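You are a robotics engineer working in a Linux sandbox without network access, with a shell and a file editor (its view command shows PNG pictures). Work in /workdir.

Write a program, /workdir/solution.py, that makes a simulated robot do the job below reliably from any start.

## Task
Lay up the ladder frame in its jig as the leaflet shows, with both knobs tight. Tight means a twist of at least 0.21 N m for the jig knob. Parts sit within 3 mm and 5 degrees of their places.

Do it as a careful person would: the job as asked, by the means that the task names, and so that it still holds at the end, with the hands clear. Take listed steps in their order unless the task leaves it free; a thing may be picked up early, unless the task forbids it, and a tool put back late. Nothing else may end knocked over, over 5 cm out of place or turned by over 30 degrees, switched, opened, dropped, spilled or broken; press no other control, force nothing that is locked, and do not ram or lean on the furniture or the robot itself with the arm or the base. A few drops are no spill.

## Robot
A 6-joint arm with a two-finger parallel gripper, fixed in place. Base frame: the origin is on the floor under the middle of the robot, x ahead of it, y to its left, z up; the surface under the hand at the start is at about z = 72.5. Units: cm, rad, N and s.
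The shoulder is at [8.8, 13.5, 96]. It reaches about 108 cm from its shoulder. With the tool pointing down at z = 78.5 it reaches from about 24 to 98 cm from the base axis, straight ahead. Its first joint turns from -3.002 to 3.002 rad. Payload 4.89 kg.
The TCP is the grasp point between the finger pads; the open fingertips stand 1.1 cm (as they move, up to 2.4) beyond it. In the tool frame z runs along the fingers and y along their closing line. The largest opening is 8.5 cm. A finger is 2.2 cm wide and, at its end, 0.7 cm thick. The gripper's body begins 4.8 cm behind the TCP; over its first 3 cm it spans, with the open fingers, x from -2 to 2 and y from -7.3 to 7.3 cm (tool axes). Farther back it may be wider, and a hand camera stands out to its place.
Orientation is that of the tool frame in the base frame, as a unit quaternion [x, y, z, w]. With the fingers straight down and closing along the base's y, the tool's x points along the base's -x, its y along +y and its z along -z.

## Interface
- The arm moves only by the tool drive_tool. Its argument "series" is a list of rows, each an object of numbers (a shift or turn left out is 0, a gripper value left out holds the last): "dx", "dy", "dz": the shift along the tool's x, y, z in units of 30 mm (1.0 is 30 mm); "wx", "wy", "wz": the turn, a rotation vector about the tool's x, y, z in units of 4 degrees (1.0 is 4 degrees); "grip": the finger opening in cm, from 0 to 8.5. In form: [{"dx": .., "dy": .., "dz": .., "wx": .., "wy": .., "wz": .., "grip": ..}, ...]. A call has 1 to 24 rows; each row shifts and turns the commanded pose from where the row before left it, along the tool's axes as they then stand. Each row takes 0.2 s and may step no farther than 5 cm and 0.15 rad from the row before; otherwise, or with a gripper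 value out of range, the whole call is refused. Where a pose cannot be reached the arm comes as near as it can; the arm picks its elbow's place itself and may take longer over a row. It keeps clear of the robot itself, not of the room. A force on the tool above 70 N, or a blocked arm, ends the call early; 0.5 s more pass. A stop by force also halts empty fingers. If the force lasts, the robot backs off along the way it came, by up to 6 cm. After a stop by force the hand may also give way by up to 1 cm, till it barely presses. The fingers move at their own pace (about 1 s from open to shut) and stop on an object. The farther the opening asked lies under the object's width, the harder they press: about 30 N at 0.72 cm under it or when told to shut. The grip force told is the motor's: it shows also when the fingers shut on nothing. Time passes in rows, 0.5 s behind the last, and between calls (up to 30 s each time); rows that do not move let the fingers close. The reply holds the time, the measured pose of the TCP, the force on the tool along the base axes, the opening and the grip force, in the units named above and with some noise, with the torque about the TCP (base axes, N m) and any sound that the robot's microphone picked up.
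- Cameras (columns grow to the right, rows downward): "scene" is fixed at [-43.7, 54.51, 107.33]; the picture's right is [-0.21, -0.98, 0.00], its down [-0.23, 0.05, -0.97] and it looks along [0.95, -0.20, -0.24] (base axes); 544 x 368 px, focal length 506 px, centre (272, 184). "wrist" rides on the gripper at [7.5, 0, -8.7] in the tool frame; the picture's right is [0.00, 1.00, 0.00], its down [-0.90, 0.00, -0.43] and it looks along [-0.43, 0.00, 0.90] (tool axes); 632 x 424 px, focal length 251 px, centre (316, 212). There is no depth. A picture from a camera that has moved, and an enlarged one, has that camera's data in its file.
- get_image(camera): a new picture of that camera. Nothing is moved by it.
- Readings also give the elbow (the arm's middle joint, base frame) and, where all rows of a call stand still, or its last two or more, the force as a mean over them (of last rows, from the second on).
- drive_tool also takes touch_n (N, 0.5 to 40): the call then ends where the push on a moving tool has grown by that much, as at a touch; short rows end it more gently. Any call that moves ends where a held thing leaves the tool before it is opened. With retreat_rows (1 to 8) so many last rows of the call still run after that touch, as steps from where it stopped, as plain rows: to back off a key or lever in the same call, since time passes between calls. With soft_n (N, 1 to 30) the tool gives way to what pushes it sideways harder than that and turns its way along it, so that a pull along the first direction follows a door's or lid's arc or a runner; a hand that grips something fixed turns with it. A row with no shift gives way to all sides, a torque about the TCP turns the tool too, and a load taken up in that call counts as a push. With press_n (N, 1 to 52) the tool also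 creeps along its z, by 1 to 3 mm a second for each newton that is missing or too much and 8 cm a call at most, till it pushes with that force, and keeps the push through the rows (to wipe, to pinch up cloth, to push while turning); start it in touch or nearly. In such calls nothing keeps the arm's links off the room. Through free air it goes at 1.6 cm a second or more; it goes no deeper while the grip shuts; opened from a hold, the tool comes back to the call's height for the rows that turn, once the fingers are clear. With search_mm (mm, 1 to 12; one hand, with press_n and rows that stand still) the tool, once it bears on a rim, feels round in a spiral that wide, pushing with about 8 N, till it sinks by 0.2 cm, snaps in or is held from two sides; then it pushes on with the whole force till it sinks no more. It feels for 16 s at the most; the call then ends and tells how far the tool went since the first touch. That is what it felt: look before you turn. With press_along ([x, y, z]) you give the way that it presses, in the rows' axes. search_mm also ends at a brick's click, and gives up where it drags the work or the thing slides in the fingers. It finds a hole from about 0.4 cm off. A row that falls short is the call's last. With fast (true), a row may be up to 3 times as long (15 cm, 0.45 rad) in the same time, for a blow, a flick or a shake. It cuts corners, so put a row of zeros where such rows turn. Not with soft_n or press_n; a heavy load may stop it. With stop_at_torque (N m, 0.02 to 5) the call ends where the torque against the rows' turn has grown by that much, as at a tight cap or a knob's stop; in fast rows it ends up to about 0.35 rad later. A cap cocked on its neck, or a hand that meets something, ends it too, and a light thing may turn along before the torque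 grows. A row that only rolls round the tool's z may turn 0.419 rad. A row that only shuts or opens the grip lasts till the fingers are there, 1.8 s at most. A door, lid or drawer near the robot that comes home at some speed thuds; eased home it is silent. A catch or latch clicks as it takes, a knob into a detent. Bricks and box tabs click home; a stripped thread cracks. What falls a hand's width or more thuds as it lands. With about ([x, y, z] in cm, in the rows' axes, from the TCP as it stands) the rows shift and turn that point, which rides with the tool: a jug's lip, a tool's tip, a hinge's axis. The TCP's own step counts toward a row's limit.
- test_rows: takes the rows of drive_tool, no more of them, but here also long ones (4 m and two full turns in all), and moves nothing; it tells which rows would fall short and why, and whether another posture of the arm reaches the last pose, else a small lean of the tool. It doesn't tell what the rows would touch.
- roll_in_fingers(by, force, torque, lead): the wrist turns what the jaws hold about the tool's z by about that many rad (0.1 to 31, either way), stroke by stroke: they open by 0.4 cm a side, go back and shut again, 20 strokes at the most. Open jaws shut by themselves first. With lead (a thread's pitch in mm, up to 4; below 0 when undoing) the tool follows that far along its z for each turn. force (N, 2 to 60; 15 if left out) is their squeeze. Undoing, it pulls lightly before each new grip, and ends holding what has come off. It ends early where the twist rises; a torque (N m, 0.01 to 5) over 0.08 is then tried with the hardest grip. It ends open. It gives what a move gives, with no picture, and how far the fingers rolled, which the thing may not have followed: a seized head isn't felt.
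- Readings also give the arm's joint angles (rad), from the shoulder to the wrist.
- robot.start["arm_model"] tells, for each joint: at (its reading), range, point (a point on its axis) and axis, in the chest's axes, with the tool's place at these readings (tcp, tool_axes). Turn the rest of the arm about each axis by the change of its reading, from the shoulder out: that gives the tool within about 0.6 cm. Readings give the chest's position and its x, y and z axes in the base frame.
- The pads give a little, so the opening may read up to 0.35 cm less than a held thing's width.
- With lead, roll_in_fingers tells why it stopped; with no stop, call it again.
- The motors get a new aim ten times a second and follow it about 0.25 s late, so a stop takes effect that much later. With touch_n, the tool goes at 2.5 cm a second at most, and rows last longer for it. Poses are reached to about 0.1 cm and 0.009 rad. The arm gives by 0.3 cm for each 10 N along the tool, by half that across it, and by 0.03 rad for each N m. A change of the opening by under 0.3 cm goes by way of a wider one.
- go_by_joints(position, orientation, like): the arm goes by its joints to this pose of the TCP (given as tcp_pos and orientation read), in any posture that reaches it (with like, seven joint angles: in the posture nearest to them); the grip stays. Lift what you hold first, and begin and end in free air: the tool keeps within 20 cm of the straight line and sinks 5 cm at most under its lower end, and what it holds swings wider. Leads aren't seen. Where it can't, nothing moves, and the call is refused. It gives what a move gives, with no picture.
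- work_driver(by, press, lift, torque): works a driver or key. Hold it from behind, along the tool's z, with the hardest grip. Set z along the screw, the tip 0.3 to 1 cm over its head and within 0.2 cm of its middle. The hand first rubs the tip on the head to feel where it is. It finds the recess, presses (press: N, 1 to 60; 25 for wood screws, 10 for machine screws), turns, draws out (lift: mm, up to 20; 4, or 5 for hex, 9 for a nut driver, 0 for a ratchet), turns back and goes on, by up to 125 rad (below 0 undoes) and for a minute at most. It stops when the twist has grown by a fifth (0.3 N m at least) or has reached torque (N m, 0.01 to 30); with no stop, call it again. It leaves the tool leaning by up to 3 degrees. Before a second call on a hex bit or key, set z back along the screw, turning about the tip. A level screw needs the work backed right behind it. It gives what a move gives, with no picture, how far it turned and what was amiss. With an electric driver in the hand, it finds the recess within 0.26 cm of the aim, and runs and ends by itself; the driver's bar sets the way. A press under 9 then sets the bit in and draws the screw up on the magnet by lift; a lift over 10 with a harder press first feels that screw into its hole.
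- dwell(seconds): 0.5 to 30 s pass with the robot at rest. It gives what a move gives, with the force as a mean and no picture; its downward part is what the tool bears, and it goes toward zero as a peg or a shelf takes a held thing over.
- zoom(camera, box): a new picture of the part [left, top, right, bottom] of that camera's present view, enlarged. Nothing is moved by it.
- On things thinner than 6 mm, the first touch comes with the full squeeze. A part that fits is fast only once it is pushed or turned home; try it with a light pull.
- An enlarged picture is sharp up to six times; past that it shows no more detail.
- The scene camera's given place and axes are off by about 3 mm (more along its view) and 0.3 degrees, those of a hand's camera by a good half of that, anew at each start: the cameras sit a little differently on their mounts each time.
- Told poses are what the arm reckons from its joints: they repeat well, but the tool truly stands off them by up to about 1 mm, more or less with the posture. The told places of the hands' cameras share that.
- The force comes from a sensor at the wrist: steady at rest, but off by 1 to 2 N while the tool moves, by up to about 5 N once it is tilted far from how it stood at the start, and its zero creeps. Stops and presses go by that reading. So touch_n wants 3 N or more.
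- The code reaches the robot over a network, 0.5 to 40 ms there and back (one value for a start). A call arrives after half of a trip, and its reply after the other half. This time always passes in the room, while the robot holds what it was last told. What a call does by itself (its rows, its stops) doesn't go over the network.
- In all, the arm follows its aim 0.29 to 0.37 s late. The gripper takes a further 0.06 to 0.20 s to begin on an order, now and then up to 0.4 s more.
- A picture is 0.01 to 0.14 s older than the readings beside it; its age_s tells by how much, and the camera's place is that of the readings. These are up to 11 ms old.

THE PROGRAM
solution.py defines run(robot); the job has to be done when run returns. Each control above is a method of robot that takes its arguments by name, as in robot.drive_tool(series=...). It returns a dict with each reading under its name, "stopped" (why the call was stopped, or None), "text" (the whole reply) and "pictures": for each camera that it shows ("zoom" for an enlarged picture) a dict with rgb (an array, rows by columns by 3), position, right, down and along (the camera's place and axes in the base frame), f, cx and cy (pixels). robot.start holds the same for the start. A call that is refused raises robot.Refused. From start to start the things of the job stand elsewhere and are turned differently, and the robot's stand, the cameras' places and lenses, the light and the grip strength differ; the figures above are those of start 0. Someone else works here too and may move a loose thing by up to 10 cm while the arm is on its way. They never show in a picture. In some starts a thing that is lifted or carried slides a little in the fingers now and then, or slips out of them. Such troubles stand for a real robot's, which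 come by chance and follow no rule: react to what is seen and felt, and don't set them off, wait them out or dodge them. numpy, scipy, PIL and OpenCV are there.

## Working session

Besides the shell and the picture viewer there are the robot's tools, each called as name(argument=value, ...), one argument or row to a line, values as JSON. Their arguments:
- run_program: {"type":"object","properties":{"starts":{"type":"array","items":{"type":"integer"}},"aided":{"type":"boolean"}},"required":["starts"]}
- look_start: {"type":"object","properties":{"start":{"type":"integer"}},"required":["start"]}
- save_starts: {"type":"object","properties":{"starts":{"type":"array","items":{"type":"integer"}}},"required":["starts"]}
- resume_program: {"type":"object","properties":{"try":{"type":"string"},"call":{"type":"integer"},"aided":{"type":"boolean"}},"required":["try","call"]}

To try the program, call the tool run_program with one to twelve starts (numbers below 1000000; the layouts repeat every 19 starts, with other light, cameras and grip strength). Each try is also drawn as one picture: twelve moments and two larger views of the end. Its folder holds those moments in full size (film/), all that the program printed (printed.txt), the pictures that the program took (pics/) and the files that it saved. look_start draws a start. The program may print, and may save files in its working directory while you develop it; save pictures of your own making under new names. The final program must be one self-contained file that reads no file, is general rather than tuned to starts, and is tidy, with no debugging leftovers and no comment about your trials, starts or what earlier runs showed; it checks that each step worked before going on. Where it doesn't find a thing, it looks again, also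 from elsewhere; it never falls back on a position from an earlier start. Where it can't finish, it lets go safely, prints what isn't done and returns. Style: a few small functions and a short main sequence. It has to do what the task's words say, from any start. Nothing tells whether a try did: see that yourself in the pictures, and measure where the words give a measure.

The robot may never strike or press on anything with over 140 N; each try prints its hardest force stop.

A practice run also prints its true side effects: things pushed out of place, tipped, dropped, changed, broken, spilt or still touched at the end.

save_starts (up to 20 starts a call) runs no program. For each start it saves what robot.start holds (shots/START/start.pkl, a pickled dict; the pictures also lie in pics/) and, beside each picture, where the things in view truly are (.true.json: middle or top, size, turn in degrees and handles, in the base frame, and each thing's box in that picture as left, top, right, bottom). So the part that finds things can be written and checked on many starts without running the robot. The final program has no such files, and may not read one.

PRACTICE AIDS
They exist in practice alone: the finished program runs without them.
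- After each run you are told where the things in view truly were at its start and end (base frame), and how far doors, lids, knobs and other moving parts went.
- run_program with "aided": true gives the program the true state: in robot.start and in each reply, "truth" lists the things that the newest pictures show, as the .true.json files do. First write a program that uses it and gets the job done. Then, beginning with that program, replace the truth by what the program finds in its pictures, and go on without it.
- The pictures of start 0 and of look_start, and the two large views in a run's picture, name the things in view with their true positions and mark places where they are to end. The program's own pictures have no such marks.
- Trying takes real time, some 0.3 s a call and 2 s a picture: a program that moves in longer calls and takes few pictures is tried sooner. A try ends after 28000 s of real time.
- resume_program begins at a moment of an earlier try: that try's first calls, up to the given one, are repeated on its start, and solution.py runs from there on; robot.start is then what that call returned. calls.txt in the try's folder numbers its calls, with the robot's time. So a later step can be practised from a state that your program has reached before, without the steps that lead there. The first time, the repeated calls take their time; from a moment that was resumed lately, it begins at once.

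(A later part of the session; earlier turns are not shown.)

```bash
cd /workdir; cat src/a_geometry.py src/b_models.py src/c_vision.py
```

```text
"""Lay up the ladder frame in its jig. Lengths are in cm, angles in rad."""
from collections import Counter
from copy import copy
from dataclasses import dataclass, replace
from functools import cached_property, lru_cache
from itertools import chain, cycle, islice, product

import cv2
import numpy as np
from numpy.linalg import inv, norm
from scipy import fft
from scipy.spatial import ConvexHull
from scipy.spatial.transform import Rotation

BENCH = 72.45
PLATE = 3.6                  # the jig's plate over the bench
FRONT, BACK = -24, 35        # the bench's edges, in the jig's frame
THREAD = 0.7                 # how high over its seat a knob meets the thread
TWIST = 0.32                 # N m, for the knobs
ACROSS = np.pi / 2
UP = np.array([0.0, 0.0, 1.0])
SIGNS = list(product((-1, 1), repeat=2))


class Trouble(Exception):
    """A step did not work."""


# ---------------------------------------------------------------- geometry

def pose(position=(0, 0, 0), turn=(0, 0, 0)):
    T = np.eye(4)
    T[:3, :3] = Rotation.from_rotvec(turn).as_matrix()
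    T[:3, 3] = position
    return T


def flat(x=0, y=0, z=0, yaw=0):
    return pose((x, y, z), (0, 0, yaw))


def twist_of(T):
    return np.r_[T[:3, 3], Rotation.from_matrix(T[:3, :3]).as_rotvec()]


def apply(T, points):
    return np.asarray(points, float) @ T[:3, :3].T + T[:3, 3]


def unit(v):
    return v / np.maximum(norm(v, axis=-1, keepdims=True), 1e-9)


def wrap(angle):
    return (angle + np.pi) % (2 * np.pi) - np.pi


def box(xs, ys, zs):
    return np.array(list(product(xs, ys, zs)), float)


def ring(radius, z, x=0, y=0):
    a = np.arange(32) * np.pi / 16
    return np.c_[x + radius * np.cos(a), y + radius * np.sin(a), np.full(32, z)]


def drum(radius, low, high, x=0, y=0):
    return np.r_[ring(radius, low, x, y), ring(radius, high, x, y)]


def oblong(x, y, z):
    return np.array([(-x, -y, z), (x, -y, z), (x, y, z), (-x, y, z)], float)


class Shape:
    """Convex solids, given by their corners, and the outlines of holes on their faces."""

    def __init__(self, solids, holes=(), spacing=0.3, shiny=False):
        self.solids, self.planes, self.bores, edges = solids, [], [], []
        for corners in solids:
            hull = ConvexHull(corners)
            faces = hull.equations
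            self.planes.append(np.unique(faces.round(6), axis=0))
            for i, k in product(range(len(faces)), range(3)):
                j = hull.neighbors[i, k]
                if j > i and faces[i, :3] @ faces[j, :3] < 0.9999:
                    edges.append((*corners[np.delete(hull.simplices[i], k)], faces[i, :3], faces[j, :3]))
        for outline in holes:
            normal = unit(np.cross(outline[1] - outline[0], outline[2] - outline[1]))
            edges += [(a, b, normal, normal) for a, b in zip(outline, np.roll(outline, 1, axis=0))]
            self.bores.append((outline.mean(axis=0), normal, norm(outline[0] - outline.mean(axis=0))))
        samples = []
        for a, b, left, right in edges:
            count = max(1, round(norm(b - a) / spacing))
            samples += [(a + (b - a) * (k + 0.5) / count, (b - a) / count, left, right) for k in range(count)]
        self.points, self.along, self.left, self.right = np.array(samples).transpose(1, 0, 2)
        bend = np.sum(self.left * self.right, axis=1)
        self.sharp = (bend < 0.9) | (bend > 0.99999)
        self.streaks = shiny & (np.arange(len(samples)) % 4 == 0)
        self.corners = np.vstack(solids)
        self.middles = np.array([(s.min(axis=0) + s.max(axis=0)) / 2 for s in solids])
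        self.cloud = self.points[self.sharp | (np.arange(len(samples)) % 5 == 0)]
        self.radii = np.array([norm(np.ptp(s, axis=0)) / 2 for s in solids])

    def distance(self, points, within=3.0):
        """How far each point lies outside; never more than it truly does."""
        result = np.full(len(points), within)
        near = norm(points[:, None] - self.middles, axis=2) < self.radii + within
        for k in np.flatnonzero(near.any(axis=0)):
            planes, some = self.planes[k], near[:, k]
            result[some] = np.minimum(result[some], (points[some] @ planes[:, :3].T + planes[:, 3]).max(axis=1))
        return result

    def clearance(self, points):
        """The least distance of the points; those in a hole count as touching."""
        distances = self.distance(points)
        sunk = np.flatnonzero(distances < 0)
        for middle, axis, radius in self.bores * bool(len(sunk)):
            distances[sunk[norm(np.cross(points[sunk] - middle, axis), axis=1) < radius + 0.25]] = 0
        return distances.min()

    def hides(self, points, eye, swell=-0.02):
        """Which points the solids hide from the eye."""
        result = np.zeros(len(points), bool)
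        rays, offsets = unit(points - eye), self.middles - eye
        near = np.sum(offsets ** 2, axis=1) - (rays @ offsets.T) ** 2 < (self.radii + abs(swell)) ** 2
        for k in np.flatnonzero(near.any(axis=0)):
            planes, some = self.planes[k], near[:, k]
            height = points[some] @ planes[:, :3].T + planes[:, 3] - swell
            slope = (eye - points[some]) @ planes[:, :3].T
            cross = -height / np.where(abs(slope) < 1e-9, 1e-9, slope)
            entry = np.where(slope <= -1e-9, cross, 0).max(axis=1, initial=0)
            leave = np.where(slope > -1e-9, cross, 1).min(axis=1, initial=1)
            result[some] |= (entry < leave) & (leave < 1)
        return result

    def seen_from(self, eye, streaks=False):
        """The indices of the edge points that show from there. Shiny round faces may show streaks."""
        left = np.sum((eye - self.points) * self.left, axis=1) > 0
        right = np.sum((eye - self.points) * self.right, axis=1) > 0
        index = np.flatnonzero((left != right) | (left & (self.sharp | streaks & self.streaks)))
        return index[~self.hides(self.points[index], eye)]


@dataclass(eq=False)
class Thing:
    shape: Shape
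    pose: np.ndarray
    kind: object = None
    score: float = 0.0

    @property
    def place(self):
        return self.pose[:3, 3]

    def gap_to(self, other):
        """About how far the two are apart; below zero they overlap."""
        return min(b.shape.clearance(apply(inv(b.pose) @ a.pose, np.r_[a.shape.cloud, a.shape.middles]))
                   for a, b in ((self, other), (other, self)))

    def hides(self, points, eye, swell=-0.02):
        back = inv(self.pose)
        return self.shape.hides(apply(back, points), apply(back, eye), swell)


# ---------------------------------------------------------------- the things of the job

@dataclass(eq=False)
class Kind:
    """A sort of thing. Its z is up as it sits in the jig, and its body stands on z = 0."""
    name: str
    shape: Shape
    tint: tuple              # its colour against the bench's: logarithms of red/green, blue/green and green
    seats: tuple = ()        # where it belongs, in the jig's frame
    holds: tuple = ()        # where it can be gripped: the axis that the fingers close along, and a box's spans
    tumbles: tuple = ()      # the turns that take it from upright to its other ways of resting

    @property
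    def round(self):
        return self in (PIN, BUSH, KNOB)

    @property
    def proof(self):
        """The score from which a match counts."""
        return 0.54 if self in (PIN, BUSH) else 0.6 if self in PARTS else 0.75

    @cached_property
    def body(self):
        """Its main solid, without what is sunk in a hole."""
        return Shape(self.shape.solids[:1])

    @property
    def size(self):
        return np.ptp(self.shape.solids[0], axis=0)

    @property
    def stem(self):
        """How far it reaches below its body."""
        return -self.shape.corners[:, 2].min()

    @cached_property
    def spins(self):
        """The turns about its z that leave it as it is."""
        return [flat(yaw=yaw) for yaw in np.arange(0, 2 * np.pi, np.pi / 12 if self.round else np.pi)]

    @cached_property
    def likes(self):
        """All turns that leave it as it is: a bar is the same upside down."""
        flips = [np.eye(4)] + [pose((0, 0, self.size[2]), (np.pi, 0, 0))] * (not self.stem)
        return [spin @ flip for spin in self.spins for flip in flips]


def bar(name, length, height, holes, tint, seats):
    """A tube or a flat bar. Its holes go right through, and count threefold: they alone tell which side is up."""
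    spans = (-length / 2, length / 2), (-1.25, 1.25), (0, height)
    holes = holes + [apply(pose((0, 0, height), (np.pi, 0, 0)), hole) for hole in holes]
    return Kind(name, Shape([box(*spans)], 3 * holes), tint, seats, [(1, spans), (2, spans)], [(ACROSS, 0, 0)] * bool(holes))


def turned(name, radius, height, chamfer, stem_radius, stem, bore, tint, seats, lean):
    """A round part with a thinner stem below; lean is its angle when it lies."""
    body = np.r_[drum(radius, 0, height - chamfer), ring(radius - chamfer, height)]
    foot = np.r_[drum(stem_radius, 0.12 - stem, 0), ring(stem_radius - 0.12, -stem)]
    bores = [ring(bore, height), ring(bore, -stem)[::-1]] if bore else []
    holds = [(1, ((0, 0), (-radius, radius), (0, height - chamfer))),
             (1, ((0, 0), (-stem_radius, stem_radius), (0.2 - stem, -0.2))),
             (2, ((-0.35, 0.35), (-0.35, 0.35), (-stem, height)))]
    return Kind(name, Shape([body, foot], bores, shiny=name != 'knob'), tint, seats, holds, [(0, lean, 0), (0, np.pi, 0)])


def stop(face, thickness, middle, half_width, height):
    """A blue block with its chamfered face at x = face."""
    chamfer = face + np.sign(thickness) * 0.2
    ys = (middle - half_width, middle + half_width)
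    return np.r_[box((face, face + thickness), ys, (0, height - 0.3)), box((chamfer, face + thickness), ys, [height])]


def jig_shape():
    quarter = [stop(16.06, 0.6, 7.25, 0.9, 1.4), stop(16.06, 0.5, 4.2, 0.6, 1.2), stop(13.44, -0.5, 4.2, 0.6, 1.2),
               stop(1.31, 0.5, 4.2, 0.6, 1.2), stop(5.94, -0.6, 11.2, 0.9, 1.4)[:, [1, 0, 2]]]
    solids = [box((-18.5, 18.5), (-12, 12), (-1.6, 0))]
    solids += [block * (u, v, 1) for block in quarter for u, v in SIGNS]
    solids += [drum(0.4, 0, 5.15, 7.4 * u) for u in (-1, 1)]
    solids += [box((15.5 * u, 18.5 * u), (-12, 12), (-PLATE, -1.6)) for u in (-1, 1)]
    return Shape(solids, [ring(0.635, 0, 11.2 * u, 9.55 * v) for u, v in SIGNS], spacing=0.4)


def lug_shape():
    outline = [(2.1, 0), (2.1, 2.0), (1.51, 3.39), (0.73, 3.9)]
    plate = np.array([(s * x, t * 0.3, z) for x, z in outline for s, t in SIGNS])
    eyes = [apply(pose((0, 0.3 * s, 2.2), (-s * np.pi / 2, 0, 0)), ring(0.8, 0)) for s in (-1, 1)]
    return Shape([plate, box((-1.2, 1.2), (-0.3, 0.3), (-2.4, 0))], eyes, spacing=0.2)


PIN = turned('pin', 1.0, 3.6, 0.2, 0.595, 1.8, 0, (0.2, 0.08, 0.3), [flat(11.2 * u, 9.55 * v) for u, v in SIGNS], ACROSS)
RAIL = bar('rail', 32, 2.5, [ring(0.71, 2.5, 14.25 * s) for s in (-1, 1)], (0.22, 0.06, -0.3),
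           [flat(0, 7.25 * v) for v in (1, -1)])
END_TUBE = bar('end tube', 11.88, 2.5, [oblong(1.26, 0.36, 2.5)], (0.22, 0.06, -0.3),
               [flat(14.75 * u, 0, 0, ACROSS) for u in (-1, 1)])
CROSS_TUBE = bar('cross tube', 11.88, 2.5, [], (0.17, 0.12, 0.4), [flat(0, 0, 0, ACROSS)])
BUSH = turned('bush', 1.04, 1.3, 0, 0.64, 2.4, 0.4, (0.42, -0.55, 0),
              [flat(14.25 * u, 7.25 * v, 2.5) for u, v in SIGNS], 1.39)
LUG = Kind('lug', lug_shape(), (0.4, -0.75, 0.2), [flat(14.75 * u, 0, 2.5, ACROSS) for u in (-1, 1)],
           [(1, ((-1.2, 1.2), (-0.3, 0.3), (0.2, 3.6))), (0, ((-2.1, 2.1), (-0.3, 0.3), (0, 2))),
            (0, ((-1.2, 1.2), (-0.3, 0.3), (-2.4, -0.3)))], [(ACROSS, 0, 0)])
CLAMP = bar('clamp', 17.6, 1.2, [ring(0.45, 1.2)], (0.73, 0.03, -0.3), [flat(7.4 * u, 0, 2.5, ACROSS) for u in (-1, 1)])
KNOB = turned('knob', 1.585, 1.4, 0, 0.8, 0.4, 0.43, (0.16, 0.08, -1.0), [flat(7.4 * u, 0, 4.1) for u in (-1, 1)], ACROSS)
PARTS = PIN, RAIL, END_TUBE, CROSS_TUBE, BUSH, LUG, CLAMP, KNOB
JIG = Kind('jig', jig_shape(), (0.15, 0.17, 0.35))
RACK = Kind('rack', Shape([box((-14, 14), (-4.8, 4.8), (0, 3))],
                          [ring(0.63, 3, x, y) for x, y in product((-11, -6.5, -2, 2.5), (-2.5, 2.5))], 0.5),
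            (0.37, -0.12, 0))
RACK_SLOTS = [flat(x, 0, 3, ACROSS) for x in (7, 11.5)]
RACK.shape.bores += [(slot[:3, 3], UP, 1.3) for slot in RACK_SLOTS]
LEAFLET = Kind('leaflet', Shape([np.array([(x, y, z) for x in (-21, 21)
                                           for y, z in ((0, 0), (0, 0.45), (14.3, 26.5), (17, 0))])], spacing=0.5),
               (0.2, 0.1, 0.3))


def fingertip(gap):
    """How far the fingers reach beyond the TCP."""
    return np.sqrt(5.75 ** 2 - (gap / 2 - 0.57) ** 2) - 3.3


@lru_cache(maxsize=None)
def gripper(gap):
    """The hand in the tool frame."""
    tip, y = fingertip(gap), gap / 2
    finger = [box((-1.1, 1.1), (y, y + 0.75), (tip - 3.75, tip)),
              box((-1.1, 1.1), (y + 0.6, y + 1.46), (tip - 3.3, tip - 0.55)),
              np.r_[box((-1.1, 1.1), (y + 0.3, y + 1.5), [tip - 3.3]), box((-2, 2), (y - 0.1, y + 3.1), [tip - 4.7]),
                    box((-2, 2), (0.8, 6.4), [-9.5])]]
    body = [box((-1.5, 1.5), (-2, 2), (-7, -4.8)), drum(3.9, -16, -7), box((-5.5, 10), (-2.2, 2.2), (-13, -9.2)), drum(5.0, -34, -16)]
    return Shape([solid * (1, s, 1) for solid in finger for s in (-1, 1)] + body, spacing=0.5)


# ---------------------------------------------------------------- measuring in pictures

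class View:
    """A picture of the wrist camera, with the hand as it stood."""

    def __init__(self, picture, hand, lens):
        self.told = np.eye(4)
        self.told[:3] = np.array([picture[key] for key in ('right', 'down', 'along', 'position')]).T
        self.told = pose(self.told[:3, 3], twist_of(self.told)[3:])
        self.hand, self.lens, self.f = hand, lens, picture['f']
        self.centre = np.array([picture['cx'], picture['cy']]) - 0.5
        self.size = np.array(picture['rgb'].shape[1::-1])
        self.image = cv2.GaussianBlur(np.sqrt(picture['rgb'].astype(np.float32)), (0, 0), 0.8)
        self.unexplained = np.ones(self.size[::-1], np.float32)

    def without(self, things):
        """The same view, in which the edges of these things do not count."""
        view, mask = copy(self), np.ones(self.size[::-1], np.uint8)
        for thing in things:
            points, pixels, normals, _ = self.outline(thing, things, True)
            scales = self.f / norm(points - self.camera[:3, 3], axis=1)
            if thing.kind is LEAFLET:
                mask &= cv2.resize(np.uint8(self.free_of(thing, 0)), self.size)
            for pixel, half, scale in zip(pixels, 0.2 * normals[:, ::-1] * (-1, 1), scales):
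                ends = np.round([pixel - half * scale, pixel + half * scale]).astype(int)
                cv2.line(mask, *ends.tolist(), 0, max(2, int(0.16 * scale)))
        view.unexplained = mask.astype(np.float32)
        return view

    @property
    def camera(self):
        return self.told @ self.lens

    @cached_property
    def rays(self):
        """The directions of every fourth pixel."""
        pixels = np.stack(np.meshgrid(*(np.arange(2, side, 4) for side in self.size)), axis=-1)
        return unit(np.dstack([(pixels - self.centre) / self.f, np.ones(pixels.shape[:2])]) @ self.camera[:3, :3].T)

    def free_of(self, thing, swell):
        eye = self.camera[:3, 3]
        return ~thing.hides(eye + 150 * self.rays.reshape(-1, 3), eye, swell).reshape(self.rays.shape[:2])

    @cached_property
    def worth(self):
        """How much each pixel tells of the bench: nothing where the hand is, little at a slant."""
        worth = (self.free_of(self.hand, 0.25) * np.maximum(-self.rays[..., 2], 0) ** 4).astype(np.float32)
        return cv2.resize(cv2.erode(worth, np.ones((3, 3)), borderValue=0), self.size)

    def merit(self, point):
        """How well the view shows that point."""
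        if not self.shows(point):
            return 0
        column, row = self.project(point).astype(int)
        return np.sqrt(self.worth[row, column]) * self.f / norm(point - self.camera[:3, 3])

    def project(self, points):
        local = apply(inv(self.camera), points)
        return local[..., :2] / np.maximum(local[..., 2:], 0.01) * self.f + self.centre

    def shows(self, points, margin=4):
        pixels = self.project(points)
        return np.all((pixels > margin) & (pixels < self.size - margin), axis=-1)

    def sample(self, pixels):
        return cv2.remap(self.image, pixels.astype(np.float32), None, cv2.INTER_CUBIC)

    def visible(self, points, others):
        """Which points are in the picture, with neither the hand nor the others before them."""
        shown, eye = self.shows(points), self.camera[:3, 3]
        for other in [self.hand, *others]:
            shown[shown] = ~other.hides(points[shown], eye, 0.12 if other is self.hand else -0.02)
        return shown

    def outline(self, thing, others, streaks=False):
        """The thing's visible edge points, their pixels, and the edges' normals and lengths in the picture."""
        index = thing.shape.seen_from(apply(inv(thing.pose), self.camera[:3, 3]), streaks and abs(thing.pose[2, 2]) < 0.7)
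        others = [other for other in others if other is not thing]
        index = index[self.visible(apply(thing.pose, thing.shape.points[index]), others)]
        points = apply(thing.pose, thing.shape.points[index])
        pixels = self.project(points)
        along = self.project(points + thing.shape.along[index] @ thing.pose[:3, :3].T) - pixels
        return points, pixels, unit(along)[:, ::-1] * (1, -1), norm(along, axis=1)

    def slopes(self, pixels, normals, offsets):
        """How steeply the picture changes across the edges and along them, at these offsets."""
        along = normals[:, ::-1] * (-1, 1)
        line = pixels[:, None] + offsets[..., None] * normals[:, None]
        patch = [[self.sample(line + (a * along + n * normals)[:, None]) for n in (-0.5, 0.5)] for a in (-1, 1)]
        (a, b), (c, d) = patch
        return norm(b + d - a - c, axis=2) / 2, norm(c + d - a - b, axis=2) / 4

    def edges(self, thing, others, reach):
        """A row for each edge point: the point, the way that moves it across its edge, the miss,
        the width of the search and the weight."""
        points, pixels, normals, _ = self.outline(thing, others)
        if len(points) == 0:
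            return np.zeros((0, 9))
        local = apply(inv(self.camera), points)
        scale = self.f / local[:, 2]
        steps = np.linspace(-1, 1, 21)
        span = np.maximum(reach * scale, 2.5)
        across, along = self.slopes(pixels, normals, span[:, None] * steps)
        strength = np.maximum(across - along, 0)
        peak = (across[:, 1:-1] >= across[:, 2:]) & (across[:, 1:-1] > across[:, :-2])
        merit = peak * strength[:, 1:-1] / (strength[:, 1:-1] + 1.5) * np.exp(-steps[1:-1] ** 2)
        rows, best = np.arange(len(points)), merit.argmax(axis=1) + 1
        before, at, after = (across[rows, best + k] for k in (-1, 0, 1))
        fraction = np.clip(0.5 * (before - after) / np.minimum(before - 2 * at + after, -1e-6), -1, 1)
        miss = (steps[best] + 0.1 * fraction) * span / scale
        weight = peak[rows, best - 1] * np.tanh(strength[rows, best] / 0.4) ** 2 / (0.05 ** 2 + (1.5 / scale) ** 2)
        push = np.c_[normals, -np.sum(normals * local[:, :2], axis=1) / local[:, 2]] @ self.camera[:3, :3].T
        return np.c_[points, push, miss, span / scale, weight]


def rates(edges, frame):
    """How the misses change as the edge points shift and turn in the frame's axes."""
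    points, push = edges[:, :3], edges[:, 3:6]
    return np.c_[push @ frame[:3, :3], np.cross(points - frame[:3, 3], push) @ frame[:3, :3]]


def best_step(J, edges, slack, offset):
    """Robust least squares: the step that removes the misses without straying far beyond the slack."""
    miss, span, weight = edges[:, 6:].T
    stiffness, step = np.diag(1 / np.square(slack)), np.zeros(len(slack))
    for width in (0.6, 0.4, 0.25, 0.2, 0.2):
        weighted = J.T * weight / (1 + ((miss - J @ step) / (width * span)) ** 2)
        step = np.linalg.solve(weighted @ J + stiffness, weighted @ miss - stiffness @ offset)
    return step


def fit(thing, views, others=(), slack=(1, 1, 0.2, 0.01, 0.01, 0.3), axes=None, reaches=(0.6, 0.35, 0.2, 0.1, 0.06)):
    """Move the thing till its edges lie on those in the pictures; slack is how far it may be off."""
    frame, moved = np.eye(4) if axes is None else axes.copy(), np.zeros(6)
    for reach in reaches:
        frame[:3, 3] = thing.place
        edges = np.vstack([view.edges(thing, others, reach) for view in views])
        step = best_step(rates(edges, frame), edges, slack, moved)
        thing.pose = frame @ pose(step[:3], step[3:]) @ inv(frame) @ thing.pose
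        moved += step
    thing.score = agreement(thing, views, others)
    return thing


def agreement(thing, views, others=()):
    """The share of the thing's visible edges that the pictures bear out."""
    found, length = 0.0, 2.0
    for view in views:
        points, pixels, normals, lengths = view.outline(thing, others, True)
        if len(points):
            scale = view.f / norm(points - view.camera[:3, 3], axis=1)
            across, along = view.slopes(pixels, normals, np.maximum(0.05 * scale, 0.7)[:, None] * np.linspace(-1, 1, 5))
            marks = (across ** 2 / (across ** 2 + 6 * along ** 2 + 0.2 ** 2)).max(axis=1)
            marks *= 0.4 + 0.6 * view.unexplained[tuple(pixels.round().astype(int).T[::-1])]
            found, length = found + marks @ (lengths / scale), length + np.sum(lengths / scale)
    return float(found / length)


def calibrate(jig, views, lens):
    """Fit the jig's pose and the camera's error on its mount together."""
    slack, moved = [5, 5, 0.03, 0.002, 0.002, 0.3] + [0.2] * 3 + [0.004] * 3, np.zeros(12)
    for reach in (1.2, 0.9, 0.6, 0.4, 0.3, 0.2, 0.12, 0.08, 0.06):
        frame = pose(jig.place)
        edges = [view.edges(jig, (), reach) for view in views]
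        J = np.vstack([np.c_[rates(rows, frame), -rates(rows, view.camera)] for rows, view in zip(edges, views)])
        step = best_step(J, np.vstack(edges), slack, moved)
        jig.pose = frame @ pose(step[:3], step[3:6]) @ inv(frame) @ jig.pose
        lens[:] = lens @ pose(step[6:9], step[9:])
        moved += step
    jig.score = agreement(jig, views)


def heading(T):
    return np.arctan2(T[1, 0], T[0, 0])
```

```bash
cd /workdir; cat src/d_detect.py src/e_arm.py
```

```text
# ---------------------------------------------------------------- finding things

def tint_of(rooted):
    red, green, blue = np.moveaxis(np.log(rooted ** 2 + 8), -1, 0)
    return np.stack([red - green, blue - green, green], axis=-1)


def likeness(tint, kind):
    spread = np.array([0.12, 0.1, 0.4]) + 0.25 * np.abs(kind.tint)
    return np.exp(-0.5 * np.sum(((tint - kind.tint) / spread) ** 2, axis=-1))


def resting(kind, height):
    """The poses in which the part may rest on a surface at that height."""
    poses = [pose(turn=turn) for turn in [(0, 0, 0), *kind.tumbles]]
    return [flat(z=height - apply(T, kind.shape.corners)[:, 2].min()) @ T for T in poses]


def best_views(thing, views, count=5):
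    return sorted(views, key=lambda view: -view.merit(thing.place))[:count]


def is_apart(thing, others):
    return all(thing.gap_to(other) > (-0.2 if other.kind is thing.kind else -0.45) for other in others)


def is_borne(thing, others, play):
    """Whether the thing is over the bench, and rests on it or against one of the others."""
    height = apply(thing.pose, thing.shape.corners)[:, 2].min() - BENCH
    depths = [apply(inv(other.pose), thing.place)[1] for other in others if other.kind is JIG]
    if height < -play or not all(FRONT - 2 < depth < BACK for depth in depths):
        return False
    return height < play or any(thing.gap_to(other) < play for other in others if other.kind is not LEAFLET)


def refit(part, views, others):
    """The best of many fits of a part that may lean any way; one that rests level is preferred."""
    axis = part.pose[:3, 2 * part.kind.round]
    middle = flat(*apply(part.pose, part.shape.middles[0]), np.arctan2(axis[1], axis[0]))
    fits = [fit(replace(part), views, others, (1, 1, 0.5, 0.001, 0.001, 0.2))]
    fits[0].score += 0.03
    for tilt, roll in product(np.array([0, -1, 1, -2, 2]) * (0.15 if part.kind.size[0] > 5 else 0.3), (0, -0.4, 0.4)):
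        guess = replace(part, pose=middle @ pose(turn=(roll, tilt, 0)) @ inv(middle) @ part.pose)
        fits.append(fit(guess, views, others, (1, 1, 1, 0.2, 0.2, 0.2), reaches=(1.0, 0.6, 0.35, 0.2, 0.1, 0.06)))
    fits.sort(key=lambda thing: -thing.score)
    return next((thing for thing in fits if is_apart(thing, others) and is_borne(thing, others, 0.35)), replace(part, score=0))


class Chart:
    """An area of the bench as the views show it from above, at any height, less the known things."""
    CELL = 0.2

    def __init__(self, views, frame, size, known):
        self.views, self.known, self.levels = [view.without(known) for view in views], list(known), {}
        self.cells = [fft.next_fast_len(int(side / self.CELL)) for side in size]
        self.frame = frame @ flat(*(-self.CELL / 2 * np.array(self.cells)))
        tints = np.vstack([tint_of(view.image[:300:4, ::4]).reshape(-1, 3) for view in views])
        self.bench = np.median(tints[(tints[:, 0] < -0.08) & (tints[:, 1] < -0.02)], axis=0)

    def overhead(self, view, z):
        """The view laid on the level z, how much each cell of it is worth, and where its edges count."""
        local = (inv(view.camera) @ self.frame @ flat(z=z))[:3, [0, 1, 3]] * (self.CELL, self.CELL, 1)
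        warp = np.array([[view.f, 0, view.centre[0]], [0, view.f, view.centre[1]], [0, 0, 1]]) @ local
        image, worth, new = (cv2.warpPerspective(layer, warp, self.cells, flags=cv2.INTER_LINEAR | cv2.WARP_INVERSE_MAP)
                             for layer in (view.image, view.worth, view.unexplained))
        shown = (worth[2::5, 2::5] > 0).astype(np.float32)
        rows, columns = np.nonzero(shown)
        points = apply(self.frame, np.c_[(5 * np.c_[columns, rows] + 2) * self.CELL, np.full(len(rows), z)])
        for screen in self.known:
            if screen.kind not in PARTS:
                shown[rows, columns] *= ~screen.hides(points, view.camera[:3, 3], -0.3)
        return image, worth * cv2.resize(shown, self.cells), new

    def level(self, z):
        """The spectrum of the edges' doubled directions, and the tints, averaged over the views."""
        z = round(z * 2) / 2
        if z not in self.levels:
            edges, colours, cover = 0, 0, 0
            for view in self.views:
                image, worth, new = self.overhead(view, z)
                gx, gy = cv2.Sobel(image, -1, 1, 0), cv2.Sobel(image, -1, 0, 1)
                xx, yy, xy = (cv2.transform(term, np.ones((1, 3))) for term in (gx * gx, gy * gy, gx * gy))
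                edges = edges + (xx - yy + 2j * xy) * (worth * new / (xx + yy + 12))
                colours, cover = colours + image * worth[..., None], cover + worth
            self.levels[z] = fft.fft2(edges / (cover + 0.1)), tint_of(colours / (cover[..., None] + 1e-6)) - self.bench
        return self.levels[z]

    def stamp(self, points, weights):
        """The spectrum with which a pattern of weighted points is matched."""
        stamp, cells = np.zeros(self.cells[::-1], np.complex64), np.round(points / self.CELL)
        np.add.at(stamp, (cells.imag.astype(int) % len(stamp), cells.real.astype(int) % len(stamp.T)), weights)
        return fft.fft2(stamp).conj() / np.float32(abs(weights).sum())

    def guesses(self, kind, rest):
        """The poses, best first, at which outline and colour match a part that rests this way."""
        shape, eye = kind.shape, apply(inv(rest), (0, 0, 1000))
        index = shape.seen_from(eye, True)
        points, along = apply(rest, shape.points[index]), (shape.along[index] @ rest[:2, :3].T) @ (1, 1j)
        height = points[:, 2].min() if kind is LEAFLET else np.average(points[:, 2], weights=abs(along))
        keep = (abs(points[:, 2] - height) < 1.2) & (abs(along) > 0.01)
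        outline, along = points[keep, :2] @ (1, 1j), along[keep]
        grid = box(*(np.arange(side.min(), side.max(), self.CELL) for side in points.T[:2]), [-1])
        inside = grid[shape.hides(apply(inv(rest), grid), eye, -0.12), :2] @ (1, 1j)
        upright = abs(rest[2, 2]) > 0.9
        span = 1.2 if kind is LEAFLET else 2 * np.pi if kind is RACK or kind.stem and not upright else np.pi
        turns = 1 if upright and kind.round else int(span * abs(outline).max() / 0.7) + 8
        edges, tints = self.level(height)
        colours = fft.fft2(likeness(tints, kind).astype(np.float32))
        best, yaws = np.zeros((2, *self.cells[::-1]), np.float32)
        for yaw in (np.arange(turns) - turns // 2) * span / turns:
            spin = np.exp(1j * yaw)
            by_edges = fft.ifft2(edges * self.stamp(outline * spin, -(along * spin) ** 2 / abs(along))).real
            match = by_edges * (0.2 + fft.ifft2(colours * self.stamp(inside * spin, np.ones(len(inside)))).real)
            yaws[match > best] = yaw
            best = np.maximum(best, match)
        rows, columns = np.nonzero((best == cv2.dilate(best, np.ones((7, 7)))) & (best > 0.05))
        for r, c in sorted(zip(rows, columns), key=lambda cell: -best[cell])[:60]:
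            yield Thing(shape, self.frame @ flat(c * self.CELL, r * self.CELL, 0, yaws[r, c]) @ rest, kind, best[r, c])

    def matches(self, kind, count, heights, places=()):
        """Where a thing of that kind may be: so many guesses for each way of resting, and the given places."""
        guesses = [Thing(kind.shape, T, kind) for T in places]
        for rest in (rest for height in heights for rest in resting(kind, height)):
            guesses += islice((guess for guess in self.guesses(kind, rest)
                               if is_borne(guess, self.known, 0.7) and is_apart(guess, self.known)), count)
        for thing in guesses:
            views = best_views(thing, self.views)
            reaches = (3, 2, 1.2, 0.6, 0.3) if kind is LEAFLET else (0.6, 0.35, 0.2, 0.1)
            fit(thing, views, self.known, (2, 2, 0.003, 0.0003, 0.0003, 0.2), reaches=reaches)
            thing.score *= (0.4 + 0.6 * self.colour_match(thing, views)) * (1 if thing.pose[2, 2] > 0.9 else 0.95)
        return guesses

    def colour_match(self, thing, views):
        """How well the thing's top has the colour of its kind, from 0 to 1."""
        corners = apply(thing.pose, thing.shape.solids[0])
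        top = corners[corners[:, 2] > corners[:, 2].max() - 0.7]
        points = np.vstack([top + share * (top.mean(axis=0) - top) for share in (0.2, 0.35, 0.5)]) + 0.05 * UP
        marks = [np.zeros(1)]
        for view in views:
            shown = points[view.visible(points, self.known)]
            if len(shown):
                marks.append(likeness(tint_of(view.sample(view.project(shown)[None]))[0] - self.bench, thing.kind))
        return min(1.0, np.concatenate(marks).mean() / 0.5) if thing.kind is not LEAFLET else 1.0


# ---------------------------------------------------------------- the arm

def tool_pose(position, yaw, pitch=0):
    """The fingers point down, leaning by pitch toward the heading yaw."""
    return flat(*position, yaw) @ pose(turn=(0, np.pi - pitch, 0))


def posture(T):
    """For a pose of the tool: how far the arm is stretched, and the angles of its first and last joint."""
    wrist = T[:3, 3] - 24.2 * T[:3, 2] - (6, 0, 96)
    first = np.arctan2(wrist[1], wrist[0]) - np.arcsin(min(1, 13.3 / norm(wrist[:2])))
    side = np.array([-np.sin(first), np.cos(first), 0])
    back = unit(np.cross(side, T[:3, 2]))
    return norm(wrist + 10 * back - 13.3 * side), first, np.arctan2(-T[:3, 1] @ back, T[:3, 0] @ back)


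def reachable(T, spare=1.0):
    stretch, _, last = posture(T)
    return 20 < stretch < 81 - 1.5 * spare and abs(last) < 3.0 - 0.15 * spare


def lean_and_yaw(T):
    axis = np.cross(-UP, T[:3, 2])
    lean = unit(axis) * np.arctan2(norm(axis), -T[2, 2])
    y = Rotation.from_rotvec(-lean).apply(T[:3, 1])
    return lean, np.arctan2(-y[0], y[1])


def way(start, goal, step):
    """Poses along a straight line; the hand turns the way round that its last joint allows."""
    (lean0, yaw0), (lean1, yaw1) = lean_and_yaw(start), lean_and_yaw(goal)
    _, first, last = np.subtract(posture(goal), posture(start))
    turn = first - last + wrap(yaw1 - yaw0 - first + last)
    shift = goal[:3, 3] - start[:3, 3]
    count = int(max(norm(shift) / step, np.hypot(turn, norm(lean1 - lean0)) / 0.13)) + 1
    return [pose(start[:3, 3] + t * shift, lean0 + t * (lean1 - lean0)) @ tool_pose((0, 0, 0), yaw0 + t * turn)
            for t in np.linspace(0, 1, count + 1)[1:]]


class Arm:
    def __init__(self, robot):
        self.robot, self.lens = robot, np.eye(4)
        self.note({**robot.start, 'stopped': None})

    def note(self, reply, aim=None):
        """Keep the readings. Rows count from the commanded pose, which is reckoned here and drawn to the measured."""
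        self.reply, self.gap = reply, reply['finger_gap']
        self.pose = self.aim = pose(reply['tcp_pos'], Rotation.from_quat(reply['orientation']).as_rotvec())
        if aim is not None and not reply['stopped'] and norm(aim[:3, 3] - self.pose[:3, 3]) < 0.4:
            self.aim = aim @ pose(*np.split(twist_of(inv(aim) @ self.pose) / 2, 2))
        if 'left the tool' in (reply['stopped'] or ''):
            raise Trouble('the part slipped out of the fingers')
        return reply

    def follow(self, poses, **options):
        """Drive through the poses; false where the arm stopped early."""
        for first in range(0, len(poses), 24):
            stretch, rows = poses[first:first + 24], []
            for before, after in zip([self.aim, *stretch], stretch):
                step = twist_of(inv(before) @ after) / np.repeat((3, np.radians(4)), 3)
                rows.append(dict(zip(('dx', 'dy', 'dz', 'wx', 'wy', 'wz'), step.tolist())))
            if self.note(self.robot.drive_tool(series=rows, **options), stretch[-1])['stopped']:
                return False
        return True

    def move(self, *goals, step=4.0):
        poses = [self.aim]
        for goal in goals:
            poses += way(poses[-1], goal, step)
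        if not self.follow(poses[1:]):
            raise Trouble('the arm stopped: %s' % self.reply['stopped'])

    def feel(self, goal, force=5, step=0.4):
        """Move gently; false where the tool touched something on the way."""
        return self.follow(way(self.aim, goal, step), touch_n=force)

    def press(self, force, search):
        """Push straight down, feeling round so many mm for the way in."""
        down = (-UP @ self.pose[:3, :3]).tolist()
        self.note(self.robot.drive_tool(series=[{}] * 3, press_n=force, press_along=down, search_mm=search))

    def grip(self, opening):
        self.note(self.robot.drive_tool(series=[{'grip': float(np.clip(opening, 0, 8.5))}]), self.aim)

    def hand(self):
        return Thing(gripper(round(self.gap, 1)), self.pose)

    def view(self):
        return View(self.robot.get_image(camera='wrist')['pictures']['wrist'], self.hand(), self.lens)

    def enlarge(self, view, points):
        """A closer picture of those of the points that the view shows."""
        pixels = view.project(points[view.shows(points)])
        if len(pixels) == 0:
            return []
        low, high = pixels.min(axis=0), pixels.max(axis=0)
        size = view.size * np.clip(1.3 * ((high - low) / view.size).max(), 0.25, 0.7)
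        corner = np.clip((low + high - size) / 2, 0, view.size - size)
        reply = self.robot.zoom(camera='wrist', box=[int(k) for k in (*corner, *(corner + size))])
        return [View(reply['pictures']['zoom'], view.hand, self.lens)]
```

```bash
cd /workdir; cat src/f_plan.py src/g_cell.py
```

```text
# ---------------------------------------------------------------- planning grasps

def raised(T, height):
    return flat(z=height) @ T


class Obstacles:
    def __init__(self, things):
        self.things = things
        self.cloud = np.vstack([apply(thing.pose, thing.shape.cloud) for thing in things] + [np.zeros((0, 3))])
        self.middles = np.array([apply(thing.pose, thing.shape.corners.mean(axis=0)) for thing in things])
        self.radii = np.array([norm(np.ptp(thing.shape.corners, axis=0)) * 0.7 for thing in things])

    def room(self, shape, T, within=1.0):
        """How far a shape at that pose is from the obstacles, up to within."""
        corners = apply(T, shape.corners)
        low, high = corners.min(axis=0) - within, corners.max(axis=0) + within
        near = self.cloud[np.all((self.cloud > low) & (self.cloud < high), axis=1)]
        room = shape.distance(apply(inv(T), near), within).min(initial=within)
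        for thing, middle, radius in zip(self.things, self.middles, self.radii):
            close = corners[norm(corners - middle, axis=1) < radius + within]
            if len(close):
                room = min(room, thing.shape.distance(apply(inv(thing.pose), close), within).min())
        return room

    def crowding(self, T, opening):
        """A cost for how tight it is for the hand to come down to that pose; infinite where it cannot."""
        hand = gripper(round(opening, 1))
        if not (reachable(T) and reachable(raised(T, 12), 0.5)) or apply(T, hand.corners)[:, 2].min() < BENCH + 0.18:
            return np.inf
        if self.room(hand, T) < 0.14:
            return np.inf
        room = min(self.room(hand, raised(T, height)) for height in (0.7, 3))
        return np.inf if room < 0.14 else 1.5 * (1 - room) ** 2


@dataclass
class Grasp:
    tool: np.ndarray             # in the part's frame
    width: float
    cost: float = 0.0
    offset: float = 0.0          # how far from the part's middle it holds
    opening: float = 0.0
    slide: np.ndarray = None     # the shift that frees the part before it is lifted


def grasps_on(kind, hold, up):
    """The grasps on one hold of a part that lies with this direction upward."""
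    axis, spans = hold
    y, width = np.eye(3)[axis], np.ptp(spans[axis])
    level = pose(np.mean(spans, axis=1))
    level[:3, :3] = np.c_[unit(np.cross(y, up)), y, unit(up - y * up[axis])]
    steps = [np.linspace(*span, int(np.ptp(span) / 0.2) + 1) for span in spans]
    steps[axis] = [np.mean(spans[axis])]
    face, middle, corners = (apply(inv(level), points) for points in (box(*steps), kind.shape.middles[0], kind.shape.corners))
    length = face[:, 0].max()
    xs = np.arange(0, length + 0.9, 0.4 if length < 2.5 else 1.5)
    for pitch, x in product(np.arange(-6, 7) * 0.15, np.unique([-xs, xs])):
        near = face[abs(face[:, 0] - x) < 3]
        floor = (corners if length < 2.5 else near)[:, 2].min() + 0.22
        for z in np.unique(np.maximum(floor, np.arange(near[:, 2].min() - 0.95, near[:, 2].max(), 0.4))):
            tip = tool_pose((x, 0, z + 1.1 * abs(np.sin(pitch))), 0, pitch)
            on_pad = (near - tip[:3, 3]) @ tip[:3, :3]
            bite = np.minimum(1.1 - abs(on_pad[:, 0]), -on_pad[:, 2])
            depth = -on_pad[bite > 0, 2].min(initial=0)
            if bite.max() > 0.22 and depth < 3:
                offset = abs(near[bite > 0, 0].mean() - middle[0])
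                cost = abs(pitch) + 0.25 * offset + 1.5 * max(0, 1 - bite.max()) ** 2 + 0.25 * abs(depth - 1.7)
                yield Grasp(level @ tip @ flat(z=-fingertip(width)), width, cost + 0.5 * (hold is not kind.holds[0]), offset)


def grasps_of(part):
    """All grasps on a part as it lies, cheapest first; each with its likes from other sides."""
    kind, up, grasps = part.kind, part.pose[2, :3], []
    upright = up[2] > 0.97
    start = flat(yaw=np.arctan2(up[1], up[0]) * (kind.round and not upright))
    for hold in kind.holds:
        if abs(up @ start[:3, hold[0]]) < 0.65:
            skews = (0, -0.17, 0.17) if kind.round and hold[0] == 2 else (0,)
            options = product(grasps_on(kind, hold, up @ start[:3, :3]), [0] if upright else [0, np.pi], skews)
            grasps += [replace(grasp, tool=start @ grasp.tool @ flat(yaw=half + skew), cost=grasp.cost + 5 * abs(skew))
                       for grasp, half, skew in options]
    for grasp in sorted(grasps, key=lambda grasp: grasp.cost):
        tools = [spin @ grasp.tool for spin in kind.spins]
        down = up @ grasp.tool[:3, 2]
        yield [replace(grasp, tool=tool) for tool in tools if up @ tool[:3, 2] < min(-0.55, down + 0.1)]


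def placing(kind, grasp, seat, obstacles):
    """The cost and the pose in which the gripped part is best let go at its seat.
    A bush or a lug may be let go a little short of it, to slide home."""
    best = np.inf, None
    if grasp.offset > 2 or kind is KNOB and (grasp.tool[2, 2] > -0.99 or norm(grasp.tool[:2, 3]) > 0.3):
        return best
    hand = gripper(round(grasp.width + 0.9, 1)).corners
    for short, like in product((0, 0.5, 1.0) if kind in (BUSH, LUG) else (0,), kind.likes):
        goal = raised(seat @ like, short + THREAD * (kind is KNOB))
        T = goal @ grasp.tool
        if T[2, 2] < -0.55 and apply(like @ grasp.tool, hand)[:, 2].min() + short > 0.1:
            cost = short + 0.1 * abs(posture(T)[2]) + 0.3 * max(0, posture(T)[0] - 76)
            if cost < best[0]:
                best = min(best, (cost + obstacles.crowding(T, grasp.width + 0.9), goal), key=lambda pair: pair[0])
    return best


def laying(kind, grasp):
    """The cost and the pose in which the gripped part is best laid on the bench: as upright as can be.
    A squat part may be let go on its edge, to tip the rest of the way."""
    options = [(np.inf, None)]
    for rank, rest in enumerate(resting(kind, BENCH)):
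        lie = min((rest @ like for like in kind.likes), key=lambda lie: (lie @ grasp.tool)[2, 2])
        lean = lean_and_yaw(lie @ grasp.tool)[0]
        excess = max(0, norm(lean) - 0.95)
        if excess <= (0.65 if rank == 0 and kind.stem < 1 else 0):
            lie = pose(turn=-excess * unit(lean)) @ lie
            lie[:3, 3] = 0, 0, BENCH - (kind.shape.corners @ lie[2, :3]).min()
            hand = apply(lie @ grasp.tool, gripper(round(grasp.width + 0.9, 1)).corners)
            drop = max(0, BENCH + 0.2 - hand[:, 2].min())
            options.append((3 * rank + 2 * excess + 5 * max(0, drop - 0.4), raised(lie, drop)))
    return min(options, key=lambda option: option[0])


def freeing_slides(part, obstacles):
    """The level shifts, shortest first, after which the part can be lifted."""
    body = part.kind.body if part.pose[2, 2] > 0.9 else part.shape
    now = min(0.1, obstacles.room(body, raised(part.pose, 0.3)) - 0.08)
    for length, angle in [(0, 0), *product((0.6, 1.2, 2, 3, 4.5), np.arange(12) * np.pi / 6)]:
        shift = flat(length * np.cos(angle), length * np.sin(angle))
        stages = [raised(pose(shift[:3, 3] / 2), 0.3)] + [raised(shift, height) for height in (0.3, 1, 2, 3, 4.5)]
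        rooms = (obstacles.room(body, stage @ part.pose) for stage in stages)
        if all(room > (now if k < 2 or length == 0 else 0.3) for k, room in enumerate(rooms)):
            yield shift


def picking(part, obstacles, further_cost):
    """The cheapest grasp with which the part can be taken from where it lies, or None."""
    best, least, itself = None, np.inf, Obstacles([part])
    slides = list(islice(freeing_slides(part, obstacles), 8))
    for likes in filter(None, grasps_of(part) if slides else ()):
        if likes[0].cost > least:
            break
        if itself.room(gripper(round(likes[0].width + 0.4, 1)), part.pose @ likes[0].tool) < 0:
            continue
        extra = None
        for grasp, margin in product(likes, (0.7, 0.3)):
            T, cost = part.pose @ grasp.tool, grasp.cost + (0.7 - margin)
            cost += 0.05 * abs(posture(T)[2]) + abs(T[2, 1])
            if cost + (extra or 0) < least:
                cost += obstacles.crowding(T, grasp.width + 2 * margin)
            if cost + (extra or 0) < least and obstacles.crowding(T, grasp.width) < np.inf:
                extra = further_cost(grasp) if extra is None else extra
                slide = next((shift for shift in slides if obstacles.crowding(shift @ T, grasp.width) < np.inf), None)
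                if slide is not None and cost + extra < least:
                    least = cost + extra
                    best = replace(grasp, cost=least, opening=grasp.width + 2 * margin, slide=slide)
    return best


def plan_transfer(part, seat, things):
    """A grasp that serves both to take the part and to seat it, or None."""
    obstacles = Obstacles([thing for thing in things if thing is not part])
    return picking(part, obstacles, lambda grasp: placing(part.kind, grasp, seat, obstacles)[0])


def plan_lift(part, things):
    """A grasp with which the part can be taken and laid on the bench, or None."""
    obstacles = Obstacles([thing for thing in things if thing is not part])
    lever = 2 if part.kind is RAIL else 8.5
    return picking(part, obstacles, lambda grasp: laying(part.kind, grasp)[0] if grasp.offset < lever else np.inf)


def parking(part, grasp, jig, things):
    """Another, free place on the bench for the gripped part, well within reach. A lying one points across the arm."""
    obstacles, lie = Obstacles([thing for thing in things if thing is not part]), laying(part.kind, grasp)[1]
    spots = [apply(jig.pose, (u, v, 0))[:2] for u, v in product(range(-48, 49, 3), range(-18, 19, 3))]
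    spots = [spot for spot in spots if norm(spot) < 88 and norm(spot - part.place[:2]) > 4 and lie is not None]
    options = [(0.2 * norm(spot - part.place[:2]) + 2 * max(0, norm(spot) - 70, 45 - norm(spot)) - 5 * room, room, spot)
               for room, spot in product((6, 4, 2.5, 1.5), spots)]
    for _, room, spot in sorted(options, key=lambda option: option[0]):
        goals = [flat(*spot, 0, yaw) @ lie for yaw in np.arange(12) * np.pi / 6]
        goals.sort(key=lambda goal: abs(goal[:2, 2] @ unit(spot)) * 4 + norm(twist_of(inv(part.pose) @ goal)[3:]))
        for goal in goals:
            on_bench = apply(inv(jig.pose) @ goal, part.shape.corners)[:, 1].min() > FRONT + 2 + room
            if on_bench and obstacles.room(part.shape, goal, room) >= room:
                if obstacles.crowding(goal @ grasp.tool, grasp.width + 0.9) < 0.3:
                    return goal
    raise Trouble('no free place for the %s' % part.kind.name)


# ---------------------------------------------------------------- getting about and looking

STOCK = [LEAFLET, RACK] + [kind for kind in PARTS for _ in kind.seats]
GROUPS = (LEAFLET, RACK), (RAIL, CLAMP, CROSS_TUBE, END_TUBE), (LUG, KNOB, BUSH, PIN)
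SURVEY = [(-20, -12), (-44, -12), (-46, 4), (-42, 17), (-21, 14), (0, 12), (20, 16), (40, 17), (42, 2), (42, -13),
          (21, -13), (21, 1), (0, -15)]
LEDGES = 0, 1.2, 2.5, 3, PLATE, PLATE + 1.3, PLATE + 2.5, PLATE + 3.7      # the heights at which a part may land


class Cell:
    """The arm, and what is known of the things around it."""

    def __init__(self, robot):
        self.arm = Arm(robot)
        self.jig, self.things, self.seated = None, [], []
        self.held = self.grip = None        # the held part, and its pose in the tool frame
        self.spot = None                    # where the last step took place
        self.turns = cycle((0, 0.6, -0.6, 1.2, -1.2))

    def others(self, *parts):
        return [thing for thing in self.things if thing not in (*parts, self.held)]

    def loose(self, kind=None):
        return [thing for thing in self.others(*self.seated) if thing.kind in PARTS and kind in (None, thing.kind)]

    def missing(self):
        return Counter(STOCK) - Counter(thing.kind for thing in self.things)

    def is_clear(self, obstacles, T, margin):
        """Whether the hand, at that pose, keeps its distance from the obstacles and the bench."""
        shapes = [(self.arm.hand().shape, T, margin)]
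        if self.held is not None:
            shapes.append((self.held.shape, T @ self.grip, margin + 0.04 * self.held.kind.size[0]))
        return all(apply(at, shape.corners)[:, 2].min() > BENCH + gap and obstacles.room(shape, at, gap) >= gap
                   for shape, at, gap in shapes)

    def arch(self, poses):
        """The poses, at heights at which the hand passes clear. If all things are known, what it holds is kept low."""
        obstacles, steps = Obstacles(self.others()), np.arange(len(poses))
        low, heights = self.held is not None and not self.missing(), []
        for T in poses:
            levels = np.arange(BENCH + 2 if low else max(BENCH + 16, T[2, 3]), BENCH + 60, 0.5)
            heights.append(next((z for z in levels if self.is_clear(obstacles, raised(T, z - T[2, 3]), 1.1)), BENCH + 60))
        heights[0], heights[-1] = max(heights[0], poses[0][2, 3]), max(heights[-1], poses[-1][2, 3])
        heights = (heights - 1.2 * np.maximum(abs(steps[:, None] - steps) - 1, 0)).max(axis=1)
        return [raised(T, height - T[2, 3]) for T, height in zip(poses, heights)]

    def travel(self, goal):
        """Go up, across and down to the goal; where the straight way is out of reach, by way of the jig."""
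        start, step = self.arm.aim, 4.0 if self.held is None else 1.8
        middle = goal.copy()
        middle[:2, 3] = apply(self.jig.pose, (0, -8, 0))[:2] if self.jig else 0.9 * goal[:2, 3]
        for stops in (start, goal), (start, middle, goal):
            poses = self.arch([start] + [T for a, b in zip(stops, stops[1:]) for T in way(a, b, step)])
            if all(reachable(T, 0) for T in poses[3:]):
                return self.arm.move(*poses, goal, step=step + 0.8)
        raise Trouble('no free way for the arm')

    def look(self, point, distance=35, turn=0, lean=-0.2):
        """A picture of that place from above, with the hand turned so far from the arm's heading; or none."""
        obstacles = Obstacles(self.others())
        for pitch in sorted(np.arange(-0.6, 0.9, 0.05), key=lambda pitch: abs(pitch - lean)):
            T = tool_pose((0, 0, 0), np.arctan2(point[1], point[0]) + turn, pitch)
            T[:3, 3] = point - apply(T, (7.5 - 0.24 * distance, 0, 0.97 * distance - 8.7))
            if reachable(T) and self.is_clear(obstacles, T, 1.9):
                self.travel(T)
                return [self.arm.view()]
        return []

    def look_closely(self, part, turn):
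        """A slanting picture of the part, and an enlarged one."""
        views = self.look(apply(part.pose, part.shape.middles[0]), 22 + part.kind.size[0] / 2, turn, 0.1)
        return views and views + self.arm.enlarge(views[0], apply(part.pose, part.shape.cloud))

    def find_jig(self):
        """Find the jig and set the camera right by it. Its frame has y away from the robot."""
        self.arm.grip(8.5)
        self.arm.move(raised(self.arm.aim, max(0, BENCH + 38 - self.arm.aim[2, 3])))
        ahead, views = np.arctan2(*self.arm.pose[1::-1, 3]), []
        for bearing in ahead + np.array([0, 0.6, -0.6, 1.2, -1.2]):
            self.arm.move(flat(yaw=bearing) @ tool_pose((50, 0, BENCH + 45), 0, -0.15))
            views.append(self.arm.view())
            matches = Chart(views, flat(yaw=bearing) @ flat(55, 0, BENCH), (110, 130), []).matches(JIG, 4, [0])
            for jig in sorted(matches, key=lambda jig: -jig.score)[:1]:
                if jig.score > 0.5:
                    yaw = heading(jig.pose) + np.pi * (jig.pose[:2, 1] @ jig.place[:2] < 0)
                    jig.pose = flat(*jig.place[:2], BENCH + PLATE, yaw)
                    near = [view for u, v, turn in ((0, -3, 0), (-8, 0, -1.4), (8, 0, 1.4))
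                            for view in self.look(apply(jig.pose, (u, v, 0)), 32, turn)]
                    calibrate(jig, near, self.arm.lens)
                    if jig.score > 0.7:
                        self.jig, self.things, self.spot = jig, [jig], jig.place
                        return near
        raise Trouble('the jig is not to be seen')

    def survey(self):
        turn = next(self.turns) / 2
        return [view for u, v in SURVEY for view in self.look(apply(self.jig.pose, (u, v, -PLATE)), 36, turn)]

    def nests(self, kind):
        """The places made for a part of that kind."""
        slots = [rack.pose @ slot for rack in self.things if rack.kind is RACK for slot in RACK_SLOTS]
        return [self.jig.pose @ seat for seat in kind.seats] + slots * (kind is LUG)

    def forget(self, views):
        """Strike out the loose things that the views belie."""
        for thing in self.others(self.jig, *self.seated):
            shown = [view for view in best_views(thing, views) if view.merit(thing.place) > 3]
            if len(shown) > 1 and agreement(thing, shown, self.things) < thing.kind.proof:
                log(self, 'forget', thing.kind.name, agreement(thing, shown, self.things))  # DEV
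                self.things.remove(thing)

    def matches(self, views, group, heights, middle):
        """The matches, best first, for the missing things of the group: about a point, or all over the bench."""
        frame, size = (self.jig.pose @ flat(-2, 8, -PLATE), (132, 76)) if middle is None else (
            flat(*middle[:2], BENCH, heading(self.jig.pose)), (64, 64))
        wanted = {kind: count for kind, count in self.missing().items() if kind in group}
        chart = Chart(views, frame, size, self.things) if wanted else None
        found = [thing for kind, count in wanted.items()
                 for thing in chart.matches(kind, count + 3, heights if kind in PARTS else [0], self.nests(kind))]
        return sorted(found, key=lambda thing: -thing.score)

    def inspect(self, part, views):
        """Measure a doubtful match from close by and from two sides."""
        views = self.look_closely(part, -1.1) + self.look_closely(part, 1.1) + best_views(part, views, 2)
        return refit(part, [view.without(self.things) for view in views], self.things)

    def take_stock(self, views, heights, middle=None):
        """Find the missing things in the views."""
        for group in GROUPS:
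            doubted = []
            for thing in self.matches(views, group, heights, middle):
                kind, alike = thing.kind, [other for other in doubted if other.kind is thing.kind]
                if self.missing()[kind] and thing.score > 0.25 and len(alike) < 5 and is_apart(thing, self.things + alike):
                    if len(self.seated) or thing.score < 0.72 or middle is not None: log(self, 'match', thing.kind.name, thing.score, twist_of(inv(self.jig.pose) @ thing.pose))  # DEV
                    if kind in PARTS and thing.score < (0.7 if kind.stem else 0.8):
                        doubted.append(thing)
                        thing = self.inspect(thing, views)
                        log(self, '  close', thing.score, twist_of(inv(self.jig.pose) @ thing.pose), thing.pose[2, :3])  # DEV
                    if thing.score > kind.proof:
                        self.things.append(thing)
                        verify(self, thing)  # DEV

    def explore(self):
        """Find the jig, and the things that stand about it."""
        views = self.find_jig() + self.survey()
        calibrate(self.jig, views, self.arm.lens)
        self.take_stock(views, LEDGES[:2])
        if self.missing():
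            self.take_stock(views + self.survey(), LEDGES)

    def search(self):
        """Look for what has moved: first where the last step took place, then all over the bench."""
        self.arm.grip(8.5)
        turn = next(self.turns)
        views = [view for angle in turn + np.array([0, 2.1, -2.1])
                 for view in self.look(np.r_[self.spot[:2] + 8 * flat(yaw=angle)[:2, 0], BENCH + 2], 31, turn)]
        self.forget(views)
        keep(self, views)  # DEV
        self.take_stock(views, LEDGES, self.spot)
        if self.missing():
            views += self.survey()
            self.forget(views)
            keep(self, views)  # DEV
            self.take_stock(views, LEDGES)
```

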